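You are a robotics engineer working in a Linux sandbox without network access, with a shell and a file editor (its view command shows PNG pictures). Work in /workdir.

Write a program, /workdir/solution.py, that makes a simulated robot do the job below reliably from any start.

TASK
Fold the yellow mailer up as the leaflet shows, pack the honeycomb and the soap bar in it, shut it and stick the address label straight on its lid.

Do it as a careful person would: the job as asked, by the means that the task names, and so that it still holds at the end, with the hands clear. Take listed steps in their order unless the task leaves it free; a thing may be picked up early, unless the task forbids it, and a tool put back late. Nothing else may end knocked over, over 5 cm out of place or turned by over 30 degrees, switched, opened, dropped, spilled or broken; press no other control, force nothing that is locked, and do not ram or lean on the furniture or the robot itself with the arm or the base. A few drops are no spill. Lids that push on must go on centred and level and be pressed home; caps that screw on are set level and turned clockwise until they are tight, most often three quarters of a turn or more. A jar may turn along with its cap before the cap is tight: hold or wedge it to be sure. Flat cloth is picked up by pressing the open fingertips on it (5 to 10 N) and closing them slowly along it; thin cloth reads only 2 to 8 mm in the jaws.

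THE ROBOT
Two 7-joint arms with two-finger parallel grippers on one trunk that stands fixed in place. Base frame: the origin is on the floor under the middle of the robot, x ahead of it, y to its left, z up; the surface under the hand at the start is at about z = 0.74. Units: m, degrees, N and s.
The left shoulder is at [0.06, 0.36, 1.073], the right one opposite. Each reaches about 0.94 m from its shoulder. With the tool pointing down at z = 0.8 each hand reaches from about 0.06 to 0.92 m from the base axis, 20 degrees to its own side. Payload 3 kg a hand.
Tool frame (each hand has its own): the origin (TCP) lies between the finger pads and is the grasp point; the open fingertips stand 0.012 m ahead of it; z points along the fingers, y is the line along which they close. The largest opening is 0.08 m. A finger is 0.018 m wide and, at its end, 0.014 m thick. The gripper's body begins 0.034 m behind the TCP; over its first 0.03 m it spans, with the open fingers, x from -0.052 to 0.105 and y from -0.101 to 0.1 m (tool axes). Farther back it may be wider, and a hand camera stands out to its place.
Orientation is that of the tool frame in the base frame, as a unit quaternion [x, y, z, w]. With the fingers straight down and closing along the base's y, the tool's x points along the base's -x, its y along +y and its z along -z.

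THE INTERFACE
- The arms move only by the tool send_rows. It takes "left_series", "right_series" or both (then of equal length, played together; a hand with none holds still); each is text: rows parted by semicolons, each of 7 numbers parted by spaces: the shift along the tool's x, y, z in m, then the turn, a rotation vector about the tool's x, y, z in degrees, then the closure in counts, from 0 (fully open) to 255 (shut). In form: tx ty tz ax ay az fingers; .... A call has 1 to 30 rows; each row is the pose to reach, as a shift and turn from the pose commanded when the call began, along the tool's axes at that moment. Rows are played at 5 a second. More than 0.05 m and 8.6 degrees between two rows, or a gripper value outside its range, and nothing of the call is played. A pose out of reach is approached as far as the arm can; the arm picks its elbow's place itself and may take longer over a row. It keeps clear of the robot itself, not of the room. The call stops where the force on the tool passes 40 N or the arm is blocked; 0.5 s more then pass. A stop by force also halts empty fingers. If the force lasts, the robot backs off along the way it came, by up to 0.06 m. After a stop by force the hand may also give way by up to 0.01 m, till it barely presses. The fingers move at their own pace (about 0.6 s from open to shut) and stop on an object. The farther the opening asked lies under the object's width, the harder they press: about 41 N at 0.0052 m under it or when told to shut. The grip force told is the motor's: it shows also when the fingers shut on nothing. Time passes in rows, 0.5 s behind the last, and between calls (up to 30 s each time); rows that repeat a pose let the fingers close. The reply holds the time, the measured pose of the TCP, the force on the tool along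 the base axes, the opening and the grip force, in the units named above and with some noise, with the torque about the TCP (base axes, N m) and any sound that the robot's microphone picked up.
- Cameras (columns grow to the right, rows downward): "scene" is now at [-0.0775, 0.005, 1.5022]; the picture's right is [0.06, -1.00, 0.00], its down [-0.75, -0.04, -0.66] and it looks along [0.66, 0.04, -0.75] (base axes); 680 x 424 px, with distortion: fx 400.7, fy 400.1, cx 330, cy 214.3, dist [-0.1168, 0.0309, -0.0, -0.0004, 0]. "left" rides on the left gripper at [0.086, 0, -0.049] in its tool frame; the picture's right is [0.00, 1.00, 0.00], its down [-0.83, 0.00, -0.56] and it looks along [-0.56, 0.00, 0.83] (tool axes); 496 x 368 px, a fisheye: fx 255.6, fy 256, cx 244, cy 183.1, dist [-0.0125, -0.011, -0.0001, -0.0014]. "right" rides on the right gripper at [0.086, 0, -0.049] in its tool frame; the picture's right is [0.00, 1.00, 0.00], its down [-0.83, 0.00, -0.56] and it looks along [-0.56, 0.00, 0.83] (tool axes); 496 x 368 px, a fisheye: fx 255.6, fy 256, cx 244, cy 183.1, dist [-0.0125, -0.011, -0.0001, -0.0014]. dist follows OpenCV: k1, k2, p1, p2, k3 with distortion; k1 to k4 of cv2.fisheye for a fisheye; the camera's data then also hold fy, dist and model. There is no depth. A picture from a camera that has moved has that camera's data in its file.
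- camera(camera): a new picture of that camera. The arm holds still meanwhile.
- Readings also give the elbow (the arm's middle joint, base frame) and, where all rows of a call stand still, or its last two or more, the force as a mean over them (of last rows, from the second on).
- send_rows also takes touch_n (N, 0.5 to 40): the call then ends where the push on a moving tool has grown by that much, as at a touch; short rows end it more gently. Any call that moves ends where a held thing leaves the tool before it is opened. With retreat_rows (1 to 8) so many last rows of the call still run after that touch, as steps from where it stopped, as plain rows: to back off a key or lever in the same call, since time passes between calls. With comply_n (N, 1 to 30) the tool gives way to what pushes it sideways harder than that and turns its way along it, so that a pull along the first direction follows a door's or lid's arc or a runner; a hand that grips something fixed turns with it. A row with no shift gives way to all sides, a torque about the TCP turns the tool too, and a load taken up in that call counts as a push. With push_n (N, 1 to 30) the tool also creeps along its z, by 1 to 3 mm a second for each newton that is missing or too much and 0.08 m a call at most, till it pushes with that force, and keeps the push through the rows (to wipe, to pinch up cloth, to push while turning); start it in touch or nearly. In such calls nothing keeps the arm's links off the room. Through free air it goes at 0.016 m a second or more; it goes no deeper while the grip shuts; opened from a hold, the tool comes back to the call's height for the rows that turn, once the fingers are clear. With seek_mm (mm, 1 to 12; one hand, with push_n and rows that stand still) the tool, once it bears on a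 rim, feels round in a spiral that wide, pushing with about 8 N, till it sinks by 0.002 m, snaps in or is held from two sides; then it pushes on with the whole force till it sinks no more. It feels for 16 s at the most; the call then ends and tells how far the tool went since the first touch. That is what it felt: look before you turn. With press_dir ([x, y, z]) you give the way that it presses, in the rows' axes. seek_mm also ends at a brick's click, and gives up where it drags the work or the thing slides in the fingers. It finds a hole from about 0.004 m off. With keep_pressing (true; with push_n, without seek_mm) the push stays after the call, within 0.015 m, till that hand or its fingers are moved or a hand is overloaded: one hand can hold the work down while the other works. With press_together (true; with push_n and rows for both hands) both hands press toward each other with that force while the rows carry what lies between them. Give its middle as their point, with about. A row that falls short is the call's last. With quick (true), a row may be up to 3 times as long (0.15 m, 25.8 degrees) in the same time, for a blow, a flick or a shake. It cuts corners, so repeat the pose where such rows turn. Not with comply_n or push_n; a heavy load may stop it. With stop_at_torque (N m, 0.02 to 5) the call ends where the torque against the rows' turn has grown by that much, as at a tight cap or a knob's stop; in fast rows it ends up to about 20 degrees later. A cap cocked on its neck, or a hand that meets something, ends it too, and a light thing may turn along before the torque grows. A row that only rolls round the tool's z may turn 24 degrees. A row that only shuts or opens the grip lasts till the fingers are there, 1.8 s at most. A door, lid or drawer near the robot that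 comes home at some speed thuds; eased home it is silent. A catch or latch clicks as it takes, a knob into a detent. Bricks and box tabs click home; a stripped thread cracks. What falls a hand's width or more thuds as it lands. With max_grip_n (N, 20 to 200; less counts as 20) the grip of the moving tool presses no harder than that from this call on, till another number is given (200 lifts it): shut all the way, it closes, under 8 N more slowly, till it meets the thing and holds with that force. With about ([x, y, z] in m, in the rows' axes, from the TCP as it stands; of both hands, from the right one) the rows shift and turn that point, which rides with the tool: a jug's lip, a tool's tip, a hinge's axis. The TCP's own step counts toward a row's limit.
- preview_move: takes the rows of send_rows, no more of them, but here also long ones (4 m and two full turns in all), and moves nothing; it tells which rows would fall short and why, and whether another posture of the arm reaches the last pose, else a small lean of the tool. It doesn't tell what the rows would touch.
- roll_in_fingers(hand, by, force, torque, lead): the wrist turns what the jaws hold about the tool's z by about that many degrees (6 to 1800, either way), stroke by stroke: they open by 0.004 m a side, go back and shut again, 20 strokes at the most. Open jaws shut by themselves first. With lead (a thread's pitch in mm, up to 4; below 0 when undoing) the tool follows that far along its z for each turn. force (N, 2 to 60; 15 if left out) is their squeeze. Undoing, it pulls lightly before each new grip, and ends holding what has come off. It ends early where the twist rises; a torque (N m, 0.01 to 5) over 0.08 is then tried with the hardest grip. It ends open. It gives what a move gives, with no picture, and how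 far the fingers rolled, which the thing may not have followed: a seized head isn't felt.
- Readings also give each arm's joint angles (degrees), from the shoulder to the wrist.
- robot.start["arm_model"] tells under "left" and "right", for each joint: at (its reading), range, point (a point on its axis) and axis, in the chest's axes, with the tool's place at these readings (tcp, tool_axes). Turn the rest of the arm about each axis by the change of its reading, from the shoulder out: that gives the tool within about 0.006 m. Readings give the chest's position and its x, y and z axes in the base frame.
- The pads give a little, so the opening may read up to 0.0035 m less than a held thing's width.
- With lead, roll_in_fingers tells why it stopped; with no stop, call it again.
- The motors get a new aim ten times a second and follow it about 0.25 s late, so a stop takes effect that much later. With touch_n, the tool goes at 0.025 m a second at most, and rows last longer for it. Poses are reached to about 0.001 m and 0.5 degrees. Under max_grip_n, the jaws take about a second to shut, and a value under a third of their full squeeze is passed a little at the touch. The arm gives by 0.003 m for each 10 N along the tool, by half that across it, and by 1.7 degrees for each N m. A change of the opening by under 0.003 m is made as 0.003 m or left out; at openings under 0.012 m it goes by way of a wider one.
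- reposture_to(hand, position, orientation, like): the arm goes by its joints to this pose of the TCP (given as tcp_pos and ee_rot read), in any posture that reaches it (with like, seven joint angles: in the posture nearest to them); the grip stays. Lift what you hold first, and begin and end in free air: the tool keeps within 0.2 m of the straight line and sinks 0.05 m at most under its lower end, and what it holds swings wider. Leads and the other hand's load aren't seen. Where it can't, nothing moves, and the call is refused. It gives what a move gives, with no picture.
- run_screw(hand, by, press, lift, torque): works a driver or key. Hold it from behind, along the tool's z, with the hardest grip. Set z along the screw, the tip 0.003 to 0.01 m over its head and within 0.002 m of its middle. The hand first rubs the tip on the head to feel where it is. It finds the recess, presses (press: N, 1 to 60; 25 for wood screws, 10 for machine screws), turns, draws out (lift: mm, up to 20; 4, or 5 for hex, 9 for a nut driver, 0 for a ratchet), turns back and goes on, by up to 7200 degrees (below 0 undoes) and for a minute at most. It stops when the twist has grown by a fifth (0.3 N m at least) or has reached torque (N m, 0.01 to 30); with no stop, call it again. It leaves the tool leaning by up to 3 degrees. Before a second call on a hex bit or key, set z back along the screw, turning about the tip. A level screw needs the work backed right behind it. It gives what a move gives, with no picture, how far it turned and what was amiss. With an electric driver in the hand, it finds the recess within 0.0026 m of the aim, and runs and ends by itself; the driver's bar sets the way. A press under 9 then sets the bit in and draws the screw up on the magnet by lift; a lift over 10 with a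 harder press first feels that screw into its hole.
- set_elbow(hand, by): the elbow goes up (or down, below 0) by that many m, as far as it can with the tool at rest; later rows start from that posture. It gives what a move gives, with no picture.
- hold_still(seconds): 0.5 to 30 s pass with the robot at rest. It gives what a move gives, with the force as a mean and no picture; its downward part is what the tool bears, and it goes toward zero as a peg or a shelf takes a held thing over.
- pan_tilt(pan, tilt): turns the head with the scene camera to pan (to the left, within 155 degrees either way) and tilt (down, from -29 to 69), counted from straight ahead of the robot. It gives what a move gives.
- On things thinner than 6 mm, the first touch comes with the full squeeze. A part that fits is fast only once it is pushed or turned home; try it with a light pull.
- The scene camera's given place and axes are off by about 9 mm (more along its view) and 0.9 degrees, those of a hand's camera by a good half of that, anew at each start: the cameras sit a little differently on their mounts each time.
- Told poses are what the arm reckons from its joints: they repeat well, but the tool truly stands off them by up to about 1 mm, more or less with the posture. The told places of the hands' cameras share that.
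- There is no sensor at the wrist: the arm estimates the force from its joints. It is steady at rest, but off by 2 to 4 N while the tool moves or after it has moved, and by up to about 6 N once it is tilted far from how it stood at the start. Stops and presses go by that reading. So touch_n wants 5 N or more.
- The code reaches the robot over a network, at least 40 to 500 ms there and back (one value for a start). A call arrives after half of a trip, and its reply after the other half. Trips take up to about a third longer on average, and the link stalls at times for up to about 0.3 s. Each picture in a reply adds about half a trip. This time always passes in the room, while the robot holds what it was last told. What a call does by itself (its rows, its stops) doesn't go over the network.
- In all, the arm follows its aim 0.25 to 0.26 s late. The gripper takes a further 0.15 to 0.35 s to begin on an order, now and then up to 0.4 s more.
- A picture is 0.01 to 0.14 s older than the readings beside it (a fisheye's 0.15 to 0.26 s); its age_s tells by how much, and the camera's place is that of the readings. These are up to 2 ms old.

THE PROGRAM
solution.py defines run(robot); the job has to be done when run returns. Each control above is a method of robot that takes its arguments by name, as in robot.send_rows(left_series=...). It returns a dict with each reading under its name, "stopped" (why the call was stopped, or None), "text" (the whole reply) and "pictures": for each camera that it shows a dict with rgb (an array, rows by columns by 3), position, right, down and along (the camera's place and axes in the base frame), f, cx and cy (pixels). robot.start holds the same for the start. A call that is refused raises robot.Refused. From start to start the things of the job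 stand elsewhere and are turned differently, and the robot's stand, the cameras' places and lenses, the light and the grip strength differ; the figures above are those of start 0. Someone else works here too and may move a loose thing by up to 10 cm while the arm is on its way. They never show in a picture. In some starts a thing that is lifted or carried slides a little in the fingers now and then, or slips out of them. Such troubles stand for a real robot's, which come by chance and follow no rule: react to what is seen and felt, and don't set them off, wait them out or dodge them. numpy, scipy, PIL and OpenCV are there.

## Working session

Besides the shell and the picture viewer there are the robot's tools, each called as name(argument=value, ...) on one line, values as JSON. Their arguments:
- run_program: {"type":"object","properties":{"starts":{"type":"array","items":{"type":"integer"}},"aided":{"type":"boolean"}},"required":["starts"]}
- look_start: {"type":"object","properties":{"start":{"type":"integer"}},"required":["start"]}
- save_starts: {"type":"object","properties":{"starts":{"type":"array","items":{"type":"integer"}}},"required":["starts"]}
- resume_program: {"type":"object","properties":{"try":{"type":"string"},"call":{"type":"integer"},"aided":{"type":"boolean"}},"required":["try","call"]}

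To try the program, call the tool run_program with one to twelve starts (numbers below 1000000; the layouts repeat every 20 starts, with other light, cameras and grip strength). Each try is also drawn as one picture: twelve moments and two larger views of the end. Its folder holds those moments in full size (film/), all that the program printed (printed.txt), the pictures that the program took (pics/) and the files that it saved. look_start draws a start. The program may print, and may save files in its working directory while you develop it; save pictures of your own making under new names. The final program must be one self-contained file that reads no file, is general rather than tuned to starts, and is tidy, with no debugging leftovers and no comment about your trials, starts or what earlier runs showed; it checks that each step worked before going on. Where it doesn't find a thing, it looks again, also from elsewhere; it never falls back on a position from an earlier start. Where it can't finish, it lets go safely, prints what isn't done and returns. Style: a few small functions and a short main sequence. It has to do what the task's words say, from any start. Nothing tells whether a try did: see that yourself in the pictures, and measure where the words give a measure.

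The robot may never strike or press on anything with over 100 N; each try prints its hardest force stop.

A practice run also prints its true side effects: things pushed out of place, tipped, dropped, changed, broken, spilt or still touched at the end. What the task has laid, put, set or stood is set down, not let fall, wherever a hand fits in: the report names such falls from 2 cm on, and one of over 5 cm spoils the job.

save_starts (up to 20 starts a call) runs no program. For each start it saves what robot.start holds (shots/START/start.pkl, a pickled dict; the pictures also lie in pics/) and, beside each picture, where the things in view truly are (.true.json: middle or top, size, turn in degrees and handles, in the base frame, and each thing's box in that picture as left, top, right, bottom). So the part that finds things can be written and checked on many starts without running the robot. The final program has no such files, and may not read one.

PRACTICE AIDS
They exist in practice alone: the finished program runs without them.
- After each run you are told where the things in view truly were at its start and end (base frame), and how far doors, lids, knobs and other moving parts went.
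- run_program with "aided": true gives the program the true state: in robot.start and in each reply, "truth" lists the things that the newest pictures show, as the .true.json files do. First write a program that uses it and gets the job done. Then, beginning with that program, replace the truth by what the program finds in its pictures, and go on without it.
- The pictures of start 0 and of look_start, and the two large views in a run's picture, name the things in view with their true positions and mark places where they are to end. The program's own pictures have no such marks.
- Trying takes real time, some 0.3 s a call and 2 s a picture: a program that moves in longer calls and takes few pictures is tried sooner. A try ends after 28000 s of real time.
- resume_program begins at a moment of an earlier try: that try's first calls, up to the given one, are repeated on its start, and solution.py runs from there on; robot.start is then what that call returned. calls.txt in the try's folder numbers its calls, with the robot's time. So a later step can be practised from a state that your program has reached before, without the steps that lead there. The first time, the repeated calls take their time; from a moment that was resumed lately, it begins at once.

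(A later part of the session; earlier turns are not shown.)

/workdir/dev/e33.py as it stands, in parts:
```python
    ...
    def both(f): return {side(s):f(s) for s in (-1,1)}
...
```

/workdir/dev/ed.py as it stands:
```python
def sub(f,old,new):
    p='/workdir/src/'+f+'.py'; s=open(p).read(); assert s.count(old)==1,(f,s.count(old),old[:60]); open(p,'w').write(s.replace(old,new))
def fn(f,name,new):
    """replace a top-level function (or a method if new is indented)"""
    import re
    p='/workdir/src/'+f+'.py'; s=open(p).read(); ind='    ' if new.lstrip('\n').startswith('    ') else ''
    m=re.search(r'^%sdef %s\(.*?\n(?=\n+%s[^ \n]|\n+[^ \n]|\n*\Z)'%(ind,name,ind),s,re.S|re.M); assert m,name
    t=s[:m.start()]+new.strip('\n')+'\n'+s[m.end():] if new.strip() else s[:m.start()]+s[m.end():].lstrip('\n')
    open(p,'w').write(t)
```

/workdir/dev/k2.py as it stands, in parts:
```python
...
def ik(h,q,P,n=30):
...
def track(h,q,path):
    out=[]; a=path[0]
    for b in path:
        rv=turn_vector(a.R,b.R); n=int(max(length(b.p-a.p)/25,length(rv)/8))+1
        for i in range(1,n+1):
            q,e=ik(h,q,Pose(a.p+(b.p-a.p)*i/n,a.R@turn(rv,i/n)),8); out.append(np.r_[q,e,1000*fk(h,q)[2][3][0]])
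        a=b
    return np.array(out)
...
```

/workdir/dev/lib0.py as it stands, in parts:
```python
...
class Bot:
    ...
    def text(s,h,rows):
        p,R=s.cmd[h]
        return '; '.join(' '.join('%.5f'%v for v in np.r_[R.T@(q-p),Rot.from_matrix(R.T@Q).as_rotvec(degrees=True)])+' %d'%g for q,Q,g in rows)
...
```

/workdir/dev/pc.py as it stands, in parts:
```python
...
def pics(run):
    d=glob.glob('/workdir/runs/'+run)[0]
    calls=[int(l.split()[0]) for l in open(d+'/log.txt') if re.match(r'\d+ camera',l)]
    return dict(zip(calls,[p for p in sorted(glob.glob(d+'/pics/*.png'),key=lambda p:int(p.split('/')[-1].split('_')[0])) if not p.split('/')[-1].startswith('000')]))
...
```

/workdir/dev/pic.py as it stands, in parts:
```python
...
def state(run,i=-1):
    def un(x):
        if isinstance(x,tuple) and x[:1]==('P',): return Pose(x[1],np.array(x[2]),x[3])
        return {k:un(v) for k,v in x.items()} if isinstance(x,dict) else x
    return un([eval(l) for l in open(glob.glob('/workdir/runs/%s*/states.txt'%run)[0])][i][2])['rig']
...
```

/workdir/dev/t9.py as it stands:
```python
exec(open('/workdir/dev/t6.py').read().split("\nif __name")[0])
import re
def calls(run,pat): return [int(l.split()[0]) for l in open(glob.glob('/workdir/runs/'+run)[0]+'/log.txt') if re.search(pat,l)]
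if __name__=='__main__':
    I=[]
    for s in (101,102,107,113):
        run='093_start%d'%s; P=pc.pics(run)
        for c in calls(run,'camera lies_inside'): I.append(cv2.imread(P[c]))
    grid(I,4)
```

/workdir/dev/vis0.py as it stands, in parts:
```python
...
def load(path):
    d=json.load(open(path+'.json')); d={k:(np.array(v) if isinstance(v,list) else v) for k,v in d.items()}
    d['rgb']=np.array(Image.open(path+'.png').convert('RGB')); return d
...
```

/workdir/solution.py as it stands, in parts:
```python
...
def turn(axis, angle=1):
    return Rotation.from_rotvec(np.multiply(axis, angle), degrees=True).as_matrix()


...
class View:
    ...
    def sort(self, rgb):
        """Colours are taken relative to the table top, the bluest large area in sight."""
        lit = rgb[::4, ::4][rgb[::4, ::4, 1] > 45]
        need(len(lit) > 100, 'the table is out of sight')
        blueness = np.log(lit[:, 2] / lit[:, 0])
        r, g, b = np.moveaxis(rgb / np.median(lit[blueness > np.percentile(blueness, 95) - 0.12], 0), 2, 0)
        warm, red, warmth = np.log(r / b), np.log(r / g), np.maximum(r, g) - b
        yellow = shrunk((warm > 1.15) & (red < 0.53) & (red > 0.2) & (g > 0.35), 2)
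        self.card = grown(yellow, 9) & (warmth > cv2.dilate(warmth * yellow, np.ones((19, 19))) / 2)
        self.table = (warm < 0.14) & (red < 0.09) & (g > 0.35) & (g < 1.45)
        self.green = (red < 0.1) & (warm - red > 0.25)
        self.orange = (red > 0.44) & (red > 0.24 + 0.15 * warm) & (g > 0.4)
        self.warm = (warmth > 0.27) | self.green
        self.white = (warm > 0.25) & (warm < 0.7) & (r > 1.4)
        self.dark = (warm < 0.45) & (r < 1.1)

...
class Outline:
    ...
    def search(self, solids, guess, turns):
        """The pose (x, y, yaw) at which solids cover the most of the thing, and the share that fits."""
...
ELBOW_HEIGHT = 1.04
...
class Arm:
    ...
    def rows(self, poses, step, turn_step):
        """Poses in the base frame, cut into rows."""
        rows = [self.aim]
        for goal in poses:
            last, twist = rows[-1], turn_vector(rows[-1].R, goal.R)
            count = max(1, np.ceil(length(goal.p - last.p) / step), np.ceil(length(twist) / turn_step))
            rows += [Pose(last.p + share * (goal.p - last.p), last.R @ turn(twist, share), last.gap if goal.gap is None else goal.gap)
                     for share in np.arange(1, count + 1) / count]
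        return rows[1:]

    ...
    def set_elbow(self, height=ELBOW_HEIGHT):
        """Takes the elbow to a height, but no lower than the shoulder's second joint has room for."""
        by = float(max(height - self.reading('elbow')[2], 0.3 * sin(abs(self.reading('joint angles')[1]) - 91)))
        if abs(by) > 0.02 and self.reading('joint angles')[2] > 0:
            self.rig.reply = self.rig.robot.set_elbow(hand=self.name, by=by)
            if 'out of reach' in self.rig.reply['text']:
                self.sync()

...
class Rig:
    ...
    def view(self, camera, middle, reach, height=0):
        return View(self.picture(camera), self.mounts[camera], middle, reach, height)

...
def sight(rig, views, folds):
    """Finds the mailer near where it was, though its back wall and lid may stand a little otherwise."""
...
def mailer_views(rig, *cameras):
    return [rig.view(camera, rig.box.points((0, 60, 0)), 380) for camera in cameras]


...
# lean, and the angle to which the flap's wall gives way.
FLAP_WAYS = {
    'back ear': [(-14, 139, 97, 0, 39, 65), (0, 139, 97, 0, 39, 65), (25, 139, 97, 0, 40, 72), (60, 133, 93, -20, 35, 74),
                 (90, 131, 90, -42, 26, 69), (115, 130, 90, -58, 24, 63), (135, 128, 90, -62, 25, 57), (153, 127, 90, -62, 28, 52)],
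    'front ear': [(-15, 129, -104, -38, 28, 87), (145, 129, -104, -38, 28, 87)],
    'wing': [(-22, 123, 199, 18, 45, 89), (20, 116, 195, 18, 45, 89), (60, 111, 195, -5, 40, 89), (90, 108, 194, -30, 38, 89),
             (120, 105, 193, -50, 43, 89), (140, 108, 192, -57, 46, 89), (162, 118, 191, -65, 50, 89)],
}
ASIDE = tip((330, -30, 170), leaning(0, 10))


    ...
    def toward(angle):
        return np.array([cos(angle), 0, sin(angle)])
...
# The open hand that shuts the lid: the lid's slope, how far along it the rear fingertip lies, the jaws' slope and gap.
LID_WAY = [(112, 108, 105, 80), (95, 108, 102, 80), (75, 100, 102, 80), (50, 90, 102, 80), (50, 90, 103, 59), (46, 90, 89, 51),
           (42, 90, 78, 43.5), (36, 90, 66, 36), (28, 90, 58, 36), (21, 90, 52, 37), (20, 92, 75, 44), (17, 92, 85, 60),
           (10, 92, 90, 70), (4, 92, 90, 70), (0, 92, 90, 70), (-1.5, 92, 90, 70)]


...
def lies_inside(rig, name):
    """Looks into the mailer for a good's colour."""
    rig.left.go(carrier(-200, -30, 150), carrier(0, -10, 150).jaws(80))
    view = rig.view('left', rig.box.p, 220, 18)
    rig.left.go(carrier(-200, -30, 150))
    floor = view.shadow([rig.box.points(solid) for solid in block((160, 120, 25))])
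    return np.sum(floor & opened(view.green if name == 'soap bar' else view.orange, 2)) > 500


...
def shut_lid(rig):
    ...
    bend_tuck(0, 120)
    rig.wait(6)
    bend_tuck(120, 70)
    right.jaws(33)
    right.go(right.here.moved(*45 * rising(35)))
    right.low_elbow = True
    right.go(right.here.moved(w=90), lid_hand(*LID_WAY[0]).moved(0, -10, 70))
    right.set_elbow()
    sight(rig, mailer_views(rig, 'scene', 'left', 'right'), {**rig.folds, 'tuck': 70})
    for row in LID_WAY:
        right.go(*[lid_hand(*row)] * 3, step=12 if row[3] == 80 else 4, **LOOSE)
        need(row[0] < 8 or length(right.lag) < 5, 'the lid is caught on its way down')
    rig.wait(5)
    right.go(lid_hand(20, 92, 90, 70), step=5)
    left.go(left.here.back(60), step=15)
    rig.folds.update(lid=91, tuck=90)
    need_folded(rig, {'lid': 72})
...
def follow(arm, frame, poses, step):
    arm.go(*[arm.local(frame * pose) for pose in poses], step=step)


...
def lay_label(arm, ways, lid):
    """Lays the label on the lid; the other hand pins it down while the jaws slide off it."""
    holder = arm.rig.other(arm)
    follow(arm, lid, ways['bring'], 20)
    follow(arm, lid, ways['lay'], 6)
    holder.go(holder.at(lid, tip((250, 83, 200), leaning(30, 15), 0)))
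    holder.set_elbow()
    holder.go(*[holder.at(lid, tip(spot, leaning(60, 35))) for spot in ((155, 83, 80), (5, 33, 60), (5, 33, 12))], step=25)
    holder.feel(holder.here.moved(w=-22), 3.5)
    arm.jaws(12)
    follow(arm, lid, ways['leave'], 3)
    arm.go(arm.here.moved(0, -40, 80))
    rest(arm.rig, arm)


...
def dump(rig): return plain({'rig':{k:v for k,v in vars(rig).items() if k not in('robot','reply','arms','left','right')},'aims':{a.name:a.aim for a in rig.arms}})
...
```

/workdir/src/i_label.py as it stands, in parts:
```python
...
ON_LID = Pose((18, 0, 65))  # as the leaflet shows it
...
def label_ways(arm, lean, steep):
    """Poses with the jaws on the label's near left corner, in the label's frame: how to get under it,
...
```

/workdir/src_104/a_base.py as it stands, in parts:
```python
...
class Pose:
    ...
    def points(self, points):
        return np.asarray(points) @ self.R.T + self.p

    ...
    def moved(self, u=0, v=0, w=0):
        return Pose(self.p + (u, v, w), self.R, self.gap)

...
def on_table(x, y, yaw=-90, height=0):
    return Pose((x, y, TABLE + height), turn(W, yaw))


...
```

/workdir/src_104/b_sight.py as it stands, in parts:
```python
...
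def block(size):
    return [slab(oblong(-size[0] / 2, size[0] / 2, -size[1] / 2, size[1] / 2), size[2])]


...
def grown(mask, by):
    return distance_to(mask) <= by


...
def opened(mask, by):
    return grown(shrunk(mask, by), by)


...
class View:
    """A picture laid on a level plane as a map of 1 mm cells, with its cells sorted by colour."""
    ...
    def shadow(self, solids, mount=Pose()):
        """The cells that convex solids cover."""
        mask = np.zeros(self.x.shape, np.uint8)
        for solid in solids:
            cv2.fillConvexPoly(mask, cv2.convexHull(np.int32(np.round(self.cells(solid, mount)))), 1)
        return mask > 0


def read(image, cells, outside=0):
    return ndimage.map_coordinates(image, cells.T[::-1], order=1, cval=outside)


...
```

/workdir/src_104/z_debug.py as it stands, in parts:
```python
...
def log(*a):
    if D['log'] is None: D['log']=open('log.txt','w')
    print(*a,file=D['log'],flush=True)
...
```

View /tmp/m.png

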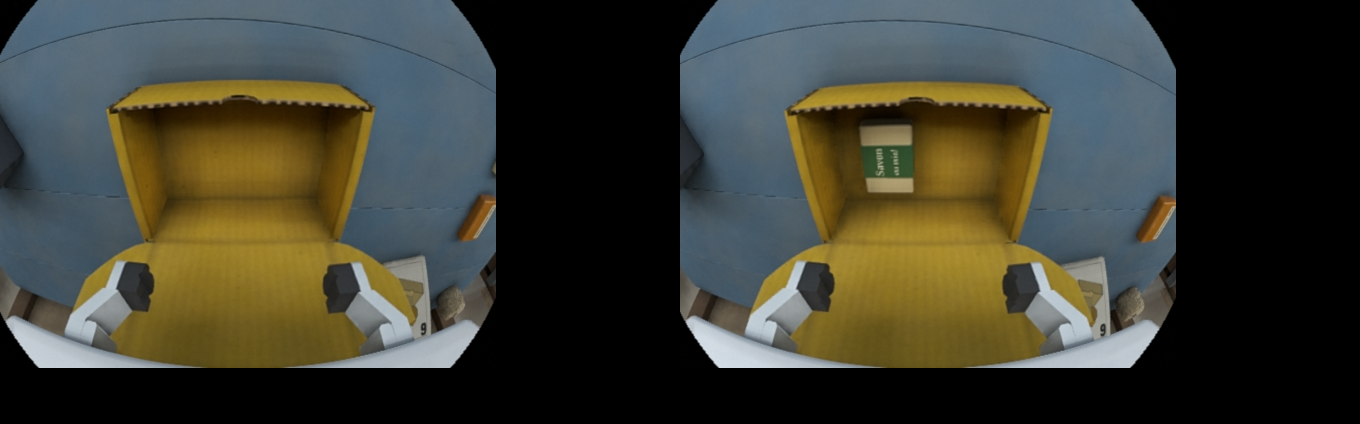

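```bash
cd /workdir && sed -n 1,14p dev/t6.py | cut -c1-220; cat > dev/t10.py <<'E'
exec(open('/workdir/dev/t9.py').read().split("\nif __name")[0])
def inside_views():
    for d in sorted(glob.glob('/workdir/runs/10[2478]_start*')):
        run=d.split('/')[-1]; P=pc.pics(run)
        for c in calls(run,'camera lies_inside'): yield run,c,P[c]
if __name__=='__main__':
    print(len(list(inside_views())))
E
python3 dev/t10.py
```

```text
exec(open('/workdir/dev/t1.py').read().split("if __name__")[0]); sys.path.insert(0,'/workdir/dev'); import pc
def load(p):
    d=json.load(open(p[:-4]+'.json')); d['rgb']=cv2.imread(p)[:,:,::-1].copy(); d.setdefault('model','pinhole'); return d
def state(run,i):
    x=[x for x in map(eval,open(glob.glob('/workdir/runs/'+run)[0]+'/states.txt')) if x[0]==i][0]
    def un(x):
        if isinstance(x,tuple) and x[:1]==('P',): return Pose(x[1],np.array(x[2]),x[3])
        return {k:un(v) for k,v in x.items()} if isinstance(x,dict) else x
    return x[1],un(x[2])['rig']
def cam(p): return p.split('_')[-1][:-4]
if __name__=='__main__':
    run=sys.argv[1]; n,R=state(run,1); P=[p for c,p in pc.pics(run).items() if c<=n][:9]; mid=R['box'].points((0,60,0))[:2]
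    print(R['box'].p,R['box'].yaw,{k:(m.p.round(1).tolist(),turn_vector(np.eye(3),m.R).round(2).tolist()) for k,m in R['mounts'].items()})
    I=[]
114
```

```bash
cd /workdir && cat > dev/t10.py <<'E'
exec(open('/workdir/dev/t9.py').read().split("\nif __name")[0])
_sort=View.sort
def keep(self,rgb): self.rgb=rgb; _sort(self,rgb)
View.sort=keep
def inside_views():
    for d in sorted(glob.glob('/workdir/runs/1*_start*')):
        run=d.split('/')[-1]
        if not glob.glob(d+'/log.txt'): continue
        P=pc.pics(run); box=None; has={'honey':False,'soap ':False}; step=0
        for l in open(d+'/log.txt'):
            if l.startswith('STEP'): step=int(l.split()[1])
            m=re.match(r'  sight 3 (\S+)',l)
            if m: box=on_table(*eval(m[1]))
            for k,v in re.findall(r'(honey|soap )\(([^)]*)\)',l): v=eval(v); has[k]=step>=9 and abs(v[0])<85 and abs(v[1])<60
            if 'camera lies_inside' in l:
                c=int(l.split()[0]); yield run,c,dict(has),box,View(load(P[c]),state(run,1)[1]['mounts']['left'],box.p,220,18)
if __name__=='__main__':
    I=[];S={}
    for run,c,has,box,v in inside_views():
        floor=v.shadow([box.points(s) for s in block((130,100,25))])
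        rgb=v.rgb; lit=rgb[::4,::4][rgb[::4,::4,1]>45]; bl=np.log(lit[:,2]/lit[:,0]); r,g,b=np.moveaxis(rgb/np.median(lit[bl>np.percentile(bl,95)-0.12],0),2,0); warm=np.log(r/b)
        green=opened(v.green,2); pale=opened((warm<0.95)&(warm>0.2)&floor,2)&~grown(green&floor,28)
        S.setdefault(tuple(has.values()),[]).append((int((floor&opened(v.orange,2)).sum()),int((floor&green).sum()),int(pale.sum())))
        if all(has.values()): I.append(np.uint8(np.clip(rgb[120:320,130:310,::-1],0,255)))
    for k,s in S.items(): s=np.array(s); print(k,len(s),s.min(0),s.max(0))
    I=I[::2][:14]; cv2.imwrite('/tmp/m.png',np.vstack([np.hstack(I[:6]),np.hstack(I[6:12])]))
E
python3 dev/t10.py
```

```text
(False, False) 33 [0 0 0] [1105    0    0]
(True, False) 54 [1117    0 1204] [3799    0 1567]
(True, True) 26 [1311 1327   59] [3544 1492 1589]
(False, True) 1 [  84 1234    0] [  84 1234    0]
```

View /tmp/m.png

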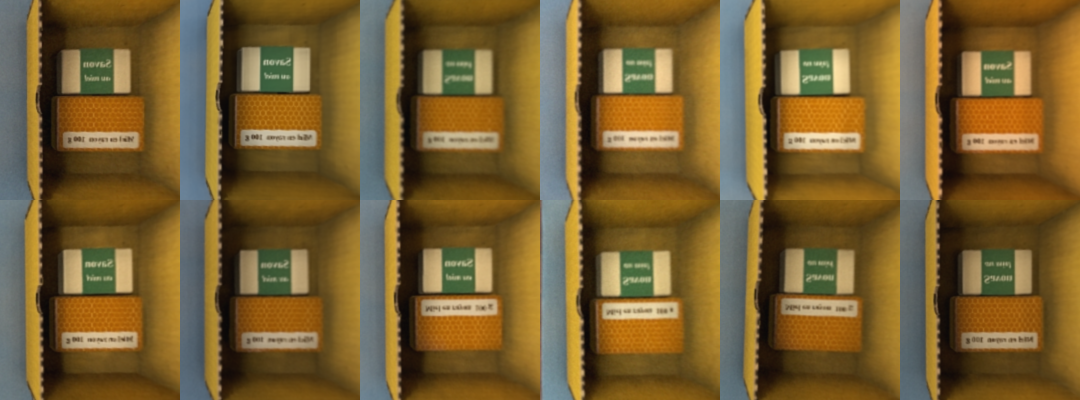

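```bash
cd /workdir && for d in runs/108_* runs/107_start2{03,04,09,11,16,17,18}; do echo -n "$(basename $d | cut -c10-): "; python3 - $d <<'E'
import sys
L=[l.split() for l in open(sys.argv[1]+'/q.txt')]
i=max(k for k,l in enumerate(L) if l[2].startswith('peel')); F=[l for l in L[i:] if l[2].startswith('follow')]
a=3 if F[0][3]!=F[2][3] and abs(int(F[0][3].split(',')[0])-int(F[2][3].split(',')[0]))>2 else 5
print('LR'[a==5],' | '.join(f[a]+' '+f[a+1] for f in (F[0],F[-4],F[-2])))
E
done
```

```text
300: L 6,59,66,85,-61,59,-23 e1207 | -44,50,73,122,-65,45,-25 e1260 | -37,44,62,139,-140,44,40 e1273
301: R -67,34,71,123,-69,43,-78 e1321 | 1,53,53,82,-62,81,-21 e1222 | 8,46,44,110,-95,71,27 e1250
302: R -70,67,95,129,-90,88,-40 e1201 | -8,72,78,81,-86,98,-18 e1153 | -10,66,67,111,-114,91,22 e1170
306: L 30,24,41,113,-38,45,30 e1336 | -19,13,41,137,-9,20,-62 e1366 | 69,25,-37,156,-0,-33,-53 e1330
307: R -71,75,98,126,-88,104,-14 e1167 | -13,76,85,91,-90,103,-11 e1143 | -12,70,72,117,-116,99,25 e1155
308: L 0,51,72,107,-61,52,-25 e1250 | -51,44,75,130,-64,40,-26 e1285 | -43,41,65,145,-143,44,43 e1287
310: L 19,49,50,83,-52,58,11 e1240 | -38,37,64,124,-50,34,-34 e1304 | -25,32,51,137,-141,35,52 e1313
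313: L 29,60,48,69,-59,46,11 e1186 | -36,50,66,120,-56,27,-30 e1249 | -30,49,59,131,-154,34,49 e1246
315: L 29,49,38,78,-52,45,22 e1229 | -35,40,61,124,-43,23,-39 e1290 | -21,36,49,132,-156,29,64 e1298
319: L 7,72,78,77,-69,69,-49 e1154 | -44,63,79,118,-76,56,-22 e1203 | -44,59,69,138,-140,53,27 e1209
203: L 28,50,47,81,-53,53,18 e1233 | -33,38,63,125,-51,28,-28 e1299 | -15,32,49,136,-143,36,60 e1312
204: L 19,50,51,82,-53,56,8 e1235 | -35,40,63,120,-51,35,-34 e1290 | -23,35,50,133,-142,33,51 e1303
209: L 2,62,73,92,-64,60,-32 e1203 | -46,54,76,121,-69,48,-25 e1242 | -42,50,66,139,-141,47,34 e1250
211: L 26,57,61,82,-58,58,-15 e1213 | -30,42,66,121,-58,39,-21 e1287 | -14,34,52,135,-131,42,50 e1305
216: L 23,62,57,74,-64,45,3 e1183 | -40,52,70,125,-64,28,-24 e1243 | -35,54,64,136,-154,40,46 e1230
217: L 29,50,42,79,-56,49,28 e1229 | -35,45,63,120,-50,27,-35 e1272 | -25,41,53,130,-152,31,56 e1280
218: L 19,72,68,66,-64,51,-24 e1142 | -39,60,72,118,-67,36,-26 e1208 | -37,61,65,132,-152,39,35 e1198
```

```bash
cd /workdir && python3 - <<'E'
exec(open('dev/k2.py').read())
class A: side=-1
for x,y,lean in ((522,120,10),(522,0,25),(560,0,25),(560,0,10),(610,0,25),(522,120,35)):
    w=label_ways(A,lean,60); F=on_table(x,y)*ON_LID
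    path=[F*p for p in w['bring']+w['lay']+w['leave']+[w['leave'][0].moved(0,-40,80)]]
    s=''
    for like in ([-35,40,61,124,-50,30,-30],[-44,63,79,118,-76,56,-22],[-50,75,85,118,-85,60,-20],[-52,88,90,118,-90,65,-20]):
        q,e=ik('left',like,path[0],60); Q=track('left',q,path); s+=' | ez%.0f q6min%.0f q5min%.0f q2max%.0f q4max%.0f'%(Q[0,10],Q[:,5].min(),Q[:,4].min(),Q[:,1].max(),Q[:,3].max())
    print(x,y,lean,s)
E
```

```text
522 120 10  | ez1342 q6min7 q5min-153 q2max31 q4max151 | ez1234 q6min43 q5min-146 q2max60 q4max163 | ez1181 q6min54 q5min-148 q2max72 q4max164 | ez1131 q6min63 q5min-150 q2max82 q4max166
522 0 25  | ez1297 q6min-7 q5min-156 q2max42 q4max144 | ez1186 q6min35 q5min-153 q2max69 q4max152 | ez1134 q6min46 q5min-154 q2max80 q4max153 | ez1086 q6min55 q5min-155 q2max90 q4max154
560 0 25  | ez1278 q6min-5 q5min-156 q2max46 q4max139 | ez1175 q6min34 q5min-151 q2max71 q4max146 | ez1127 q6min45 q5min-152 q2max81 q4max148 | ez1083 q6min53 q5min-153 q2max91 q4max149
560 0 10  | ez1302 q6min20 q5min-130 q2max41 q4max140 | ez1213 q6min47 q5min-135 q2max64 q4max144 | ez1171 q6min57 q5min-138 q2max73 q4max145 | ez1130 q6min65 q5min-141 q2max82 q4max147
610 0 25  | ez1253 q6min-4 q5min-154 q2max52 q4max131 | ez1160 q6min33 q5min-148 q2max74 q4max138 | ez1119 q6min42 q5min-149 q2max83 q4max140 | ez1079 q6min49 q5min-150 q2max92 q4max141
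522 120 35  | ez1262 q6min-33 q5min-55 q2max51 q4max174 | ez1146 q6min25 q5min-157 q2max89 q4max161 | ez1093 q6min34 q5min-154 q2max96 q4max162 | ez1041 q6min35 q5min-153 q2max99 q4max162
```

```bash
cd /workdir && python3 - <<'E'
exec(open('dev/ed.py').read())
sub('b_sight',"""        self.dark = (warm""","""        self.pale = (warm > 0.2) & (warm < 0.95)
        self.dark = (warm""")
sub('h_lid','''"""Looks into the mailer for a good's colour."""''','''"""Looks into the mailer for the soap bar's green band or the honeycomb's pale tag."""''')
sub('h_lid',"block((160, 120, 25))","block((130, 100, 25))")
sub('h_lid',"else view.orange, 2)) > 500","else view.pale, 2)) > 400")
sub('h_lid',"    sight(rig, mailer_views(rig, 'scene', 'left', 'right'), {**rig.folds, 'tuck': 70})","    rig.box, _ = sight(rig, mailer_views(rig, 'scene', 'left', 'right'), {**rig.folds, 'tuck': 70})")
sub('i_label',"""    follow(arm, lid, ways['bring'], 20)
""","""    for pose in ways['bring']:
        arm.set_elbow(ELBOW_HEIGHT + 0.11)
        follow(arm, lid, [pose], 20)
""")
E
cat dev/build.py; python3 dev/build.py final; awk '{ if (length($0)>120) n++; if (length($0)>m) m=length($0)} END {print NR, n, m}' solution.py; python3 -m pyflakes solution.py 2>&1 | head; python3 -m pycodestyle --version 2>&1 | head -1
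```

```text
"""build.py [final] | [last=N] [run=NNN_startK first=I] [halt=0] [extra=file]"""
import sys,glob
A=dict(a.split('=') for a in sys.argv[1:] if '=' in a)
s=''.join(open(f).read() for f in sorted(glob.glob('/workdir/src/[a-m]_*.py')))
if 'final' not in sys.argv:
    first,call,state=0,0,None
    if 'run' in A:
        first=int(A['first']); state=[]
        for d in [glob.glob('/workdir/runs/'+r)[0] for r in A['run'].split(',')]:
            x=[x for x in map(eval,open(d+'/states.txt')) if x[0]==first][0]; print(d,'call',x[1]); state.append(x[1:])
    if 'extra' in A: s+='\n\n'+open(A['extra']).read()
    s+='\nFIRST,LAST,CALL,HALT,STATE=%r\n'%((first,int(A.get('last',99)),call,int(A.get('halt',1)),state),)+open('/workdir/src/z_debug.py').read()
open('/workdir/solution.py','w').write(s); compile(s,'solution.py','exec')
1408 38 145
python3.13: No module named pyflakes
python3.13: No module named pycodestyle
```

```bash
cd /workdir && cp solution.py /tmp/before.py && cat > dev/wrap.py <<'E'
"""wrap lines over 120 columns at the best break inside brackets"""
import glob,re
LIM=120
def breaks(text,start,end):
    """candidate breaks in text[start:end] -> (pos, depth, column of the open bracket, kind)"""
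    st=[]; i=0; out=[]; q=None
    while i<end:
        c=text[i]
        if q:
            if text.startswith(q,i): i+=len(q)-1; q=None
        elif c=='#': i=text.index('\n',i)
        elif c in '\'"': q=c*3 if text.startswith(c*3,i) else c; i+=len(q)-1
        elif c in '([{': st.append(i-text.rfind('\n',0,i))
        elif c in ')]}': st.pop()
        elif c==' ' and st and i>start:
            if text[i-1]==',' and not re.search(r'\b(for|lambda) [\w, ]*$',text[start:i]): out.append((i,len(st),st[-1],1))
            elif re.match(r' (for|if|or|and) ',text[i:i+6]) and text[start:i].strip(): out.append((i,len(st),st[-1],0))
            elif re.match(r' [+&] ',text[i:i+3]) and text[start:i].strip(): out.append((i,len(st),st[-1],2))
        i+=1
    return out
for f in sorted(glob.glob('/workdir/src/[a-m]_*.py')):
    t=open(f).read(); pos=0
    while pos<len(t):
        end=t.index('\n',pos)
        if end-pos>LIM:
            B=[b for b in breaks(t,pos,end) if b[0]-pos<=LIM and b[2]+end-b[0]-1<=LIM]
            if B:
                b=min(B,key=lambda b:(b[1],b[3],-b[0])); t=t[:b[0]]+'\n'+' '*b[2]+t[b[0]+1:]; e2=t.index('\n',b[0]+1); print('..'+t[b[0]-22:b[0]]+' // '+t[b[0]:e2].strip()[:40]); end=b[0]
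            else: print('LEFT',f[-10:],t[pos:end])
        pos=end+1
    t=t.rstrip('\n')+('\n' if 'm_main' in f else '\n\n\n'); open(f,'w').write(t)
E
cp -r src src_108 && python3 dev/wrap.py
```

```text
..e * u, 0), -_side * V, // np.multiply(outline, (_side, 1)))
..pixels(picture, rays), // cv2.INTER_LINEAR)
..one, fx=0.25, fy=0.25, // interpolation=cv2.INTER_AREA)
LEFT b_sight.py     """How each camera sits off its told place, and where the flat blank lies, from (camera, view) pairs that show it."""
..}), (*view.middle, 0), // range(0, 360, 10))
..ame]), (*near[:2], 0), // range(0, 180, 10))
..> 0) & cells).ravel()) // for cells in (True, view.white | green))
..eight, height - 0.1)], // (*view.middle, -90), range(-45, 45, 6))
..wist, share), last.gap // if goal.gap is None else goal.gap)
LEFT c/c_rig.py         """Plays a list of poses for one arm or for both. After a harmless stop they go on, once for each reason listed."""
..m.near_lock() else 46) // for arm, own in rows.items()):
.., own in rows.items()) // for i in range(done, end)])
..rn_step, harmless[1:], // **options)
.. own in rows.items()}, // **options)
..ht - arm.here.p[2])))] // for arm in arms or rig.arms})
..turn min((0, -20, 20), // key=lambda lean: max(225, abs(arm.reach(
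...arange(60, 400, 10)), // key=lambda spot: abs(spot.p[0] - 535))
..spot for spot in spots // if all(length(spot.p - goods[other].p) >
..s[:, :2] + 350).min()) // + 30 * max(0, rig.edge + 30 - spots[...,
..bs(reach - 525).max()) // + length(grip.p - (0, 60, 0)) / 5)
.. in range(-60, 61, 10) // for v in range(-20, 201, 10)), key=cost)
..aces for w in heights] // for arm in rig.arms}, step)
.. span(start, end, 5)], // step=15)
.., 139, 97, 0, 40, 72), // (60, 133, 93, -20, 35, 74),
..128, 90, -62, 25, 57), // (153, 127, 90, -62, 28, 52)],
..111, 195, -5, 40, 89), // (90, 108, 194, -30, 38, 89),
..80), upright.back(50), // grip.back(20), grip)]
LEFT g_sides.py     pad = (88.5, 0, 1.5) + 63 * toward(outer) + 7 * toward((outer + inner) / 2) + depth * toward(inner) + 1.5 * toward(inner - 90)
LEFT g_sides.py     """Rolls the inner wall in over the ears, and kneads it against the outer one while its tabs scrape over the base."""
..(30, 52, 72, 85, 88))) // for inner in span(30, 150, 12)], step=15
.. slope)) * holder.here // for share in (0.3, 0.6, 1)], **LOOSE)
..r wall')}, front=89.5, // back=88)
..0), (50, 90, 103, 59), // (46, 90, 89, 51),
..good, name, lean, 40), // step=20)
..e(slope - bend, lean), // gap)
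.., 105, 130)), bend, 1) // for bend in span(start, end, 10)], step=
..3, 60), (5, 33, 12))], // step=25)
..(label.p - lid.p) < 12 // and abs(wrap(label.yaw - lid.yaw, 90)) <
```

```bash
cd /workdir && python3 - <<'E'
exec(open('dev/ed.py').read())
import re
sub('b_sight','"""How each camera sits off its told place, and where the flat blank lies, from (camera, view) pairs that show it."""','"""How each camera sits off its told place, and where the flat blank lies, from (camera, view) pairs."""')
sub('c_rig','"""Plays a list of poses for one arm or for both. After a harmless stop they go on, once for each reason listed."""','"""Plays poses for one arm or both. After a harmless stop they go on, once for each reason listed."""')
sub('g_sides','"""Rolls the inner wall in over the ears, and kneads it against the outer one while its tabs scrape over the base."""','"""Rolls the inner wall in over the ears, and kneads it on while its tabs scrape over the base."""')
sub('g_sides',"    pad = (88.5, 0, 1.5) + 63 * toward(outer) + 7 * toward((outer + inner) / 2) + depth * toward(inner) + 1.5 * toward(inner - 90)",
"    pad = ((88.5, 0, 1.5) + 63 * toward(outer) + 7 * toward((outer + inner) / 2)\n           + depth * toward(inner) + 1.5 * toward(inner - 90))")
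def rx(f,pat,new):
    p='src/'+f+'.py'; s=open(p).read(); t,n=re.subn(pat,new,s,flags=re.S); assert n==1,(pat,n); open(p,'w').write(t)
rx('c_rig',r"turn\(twist, share\), last.gap\n( +)if goal.gap",r"turn(twist, share),\n\1last.gap if goal.gap")
rx('g_sides',r"FLAP_WAYS = \{.*?\n\}","""FLAP_WAYS = {
    'back ear': [(-14, 139, 97, 0, 39, 65), (0, 139, 97, 0, 39, 65), (25, 139, 97, 0, 40, 72),
                 (60, 133, 93, -20, 35, 74), (90, 131, 90, -42, 26, 69), (115, 130, 90, -58, 24, 63),
                 (135, 128, 90, -62, 25, 57), (153, 127, 90, -62, 28, 52)],
    'front ear': [(-15, 129, -104, -38, 28, 87), (145, 129, -104, -38, 28, 87)],
    'wing': [(-22, 123, 199, 18, 45, 89), (20, 116, 195, 18, 45, 89), (60, 111, 195, -5, 40, 89),
             (90, 108, 194, -30, 38, 89), (120, 105, 193, -50, 43, 89), (140, 108, 192, -57, 46, 89),
             (162, 118, 191, -65, 50, 89)],
}""")
rx('h_lid',r"LID_WAY = \[.*?\)\]","""LID_WAY = [(112, 108, 105, 80), (95, 108, 102, 80), (75, 100, 102, 80), (50, 90, 102, 80),
           (50, 90, 103, 59), (46, 90, 89, 51), (42, 90, 78, 43.5), (36, 90, 66, 36),
           (28, 90, 58, 36), (21, 90, 52, 37), (20, 92, 75, 44), (17, 92, 85, 60),
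           (10, 92, 90, 70), (4, 92, 90, 70), (0, 92, 90, 70), (-1.5, 92, 90, 70)]""")
rx('e_room',r" for u in range\(-60, 61, 10\)\n( +)for v",r"\n\1for u in range(-60, 61, 10) for v")
E
python3 dev/build.py final && python3 - <<'E'
import ast,re
def norm(p):
    t=ast.parse(open(p).read())
    for n in ast.walk(t):
        if isinstance(n,ast.Expr) and isinstance(n.value,ast.Constant): n.value.value=''
    return ast.dump(t)
print('same code:',norm('/tmp/before.py')==norm('/workdir/solution.py'))
s=open('/workdir/solution.py').read(); print(max(map(len,s.splitlines())),s.count('\n\n\n\n'),len(s.splitlines()))
t=ast.parse(s); names=[n.name for n in ast.walk(t) if isinstance(n,(ast.FunctionDef,ast.ClassDef))]+[n.attr for n in ast.walk(t) if isinstance(n,ast.Attribute) and isinstance(n.ctx,ast.Store)]+[n.id for n in ast.walk(t) if isinstance(n,ast.Name) and isinstance(n.ctx,ast.Store)]
print('unused:',{n for n in names if len(re.findall(r'\b'+n+r'\b',s))<2})
print(re.findall(r'.*\b(?:open\(|truth|log\(|pickle).*',s)[:4])
E
cp -r src src_109
```

```text
same code: True
120 1 1446
unused: {'__mul__'}
['        blueness = np.log(lit[:, 2] / lit[:, 0])', '        warm, red, warmth = np.log(r / b), np.log(r / g), np.maximum(r, g) - b']
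```

```bash
cd /workdir && python3 - <<'E'
import glob,re
for f in sorted(glob.glob('src/[a-m]_*.py')):
    s=open(f).read(); t=re.sub(r'\n{4,}','\n\n\n',s).lstrip('\n')
    if t!=s: print(f); open(f,'w').write(t)
E
python3 dev/build.py final && python3 -c "print(open('/workdir/solution.py').read().count('\n\n\n\n'))" && md5sum solution.py
```

```text
src/i_label.py
0
9440da5573ee9dc4f8570faaadb137d7  solution.py
```

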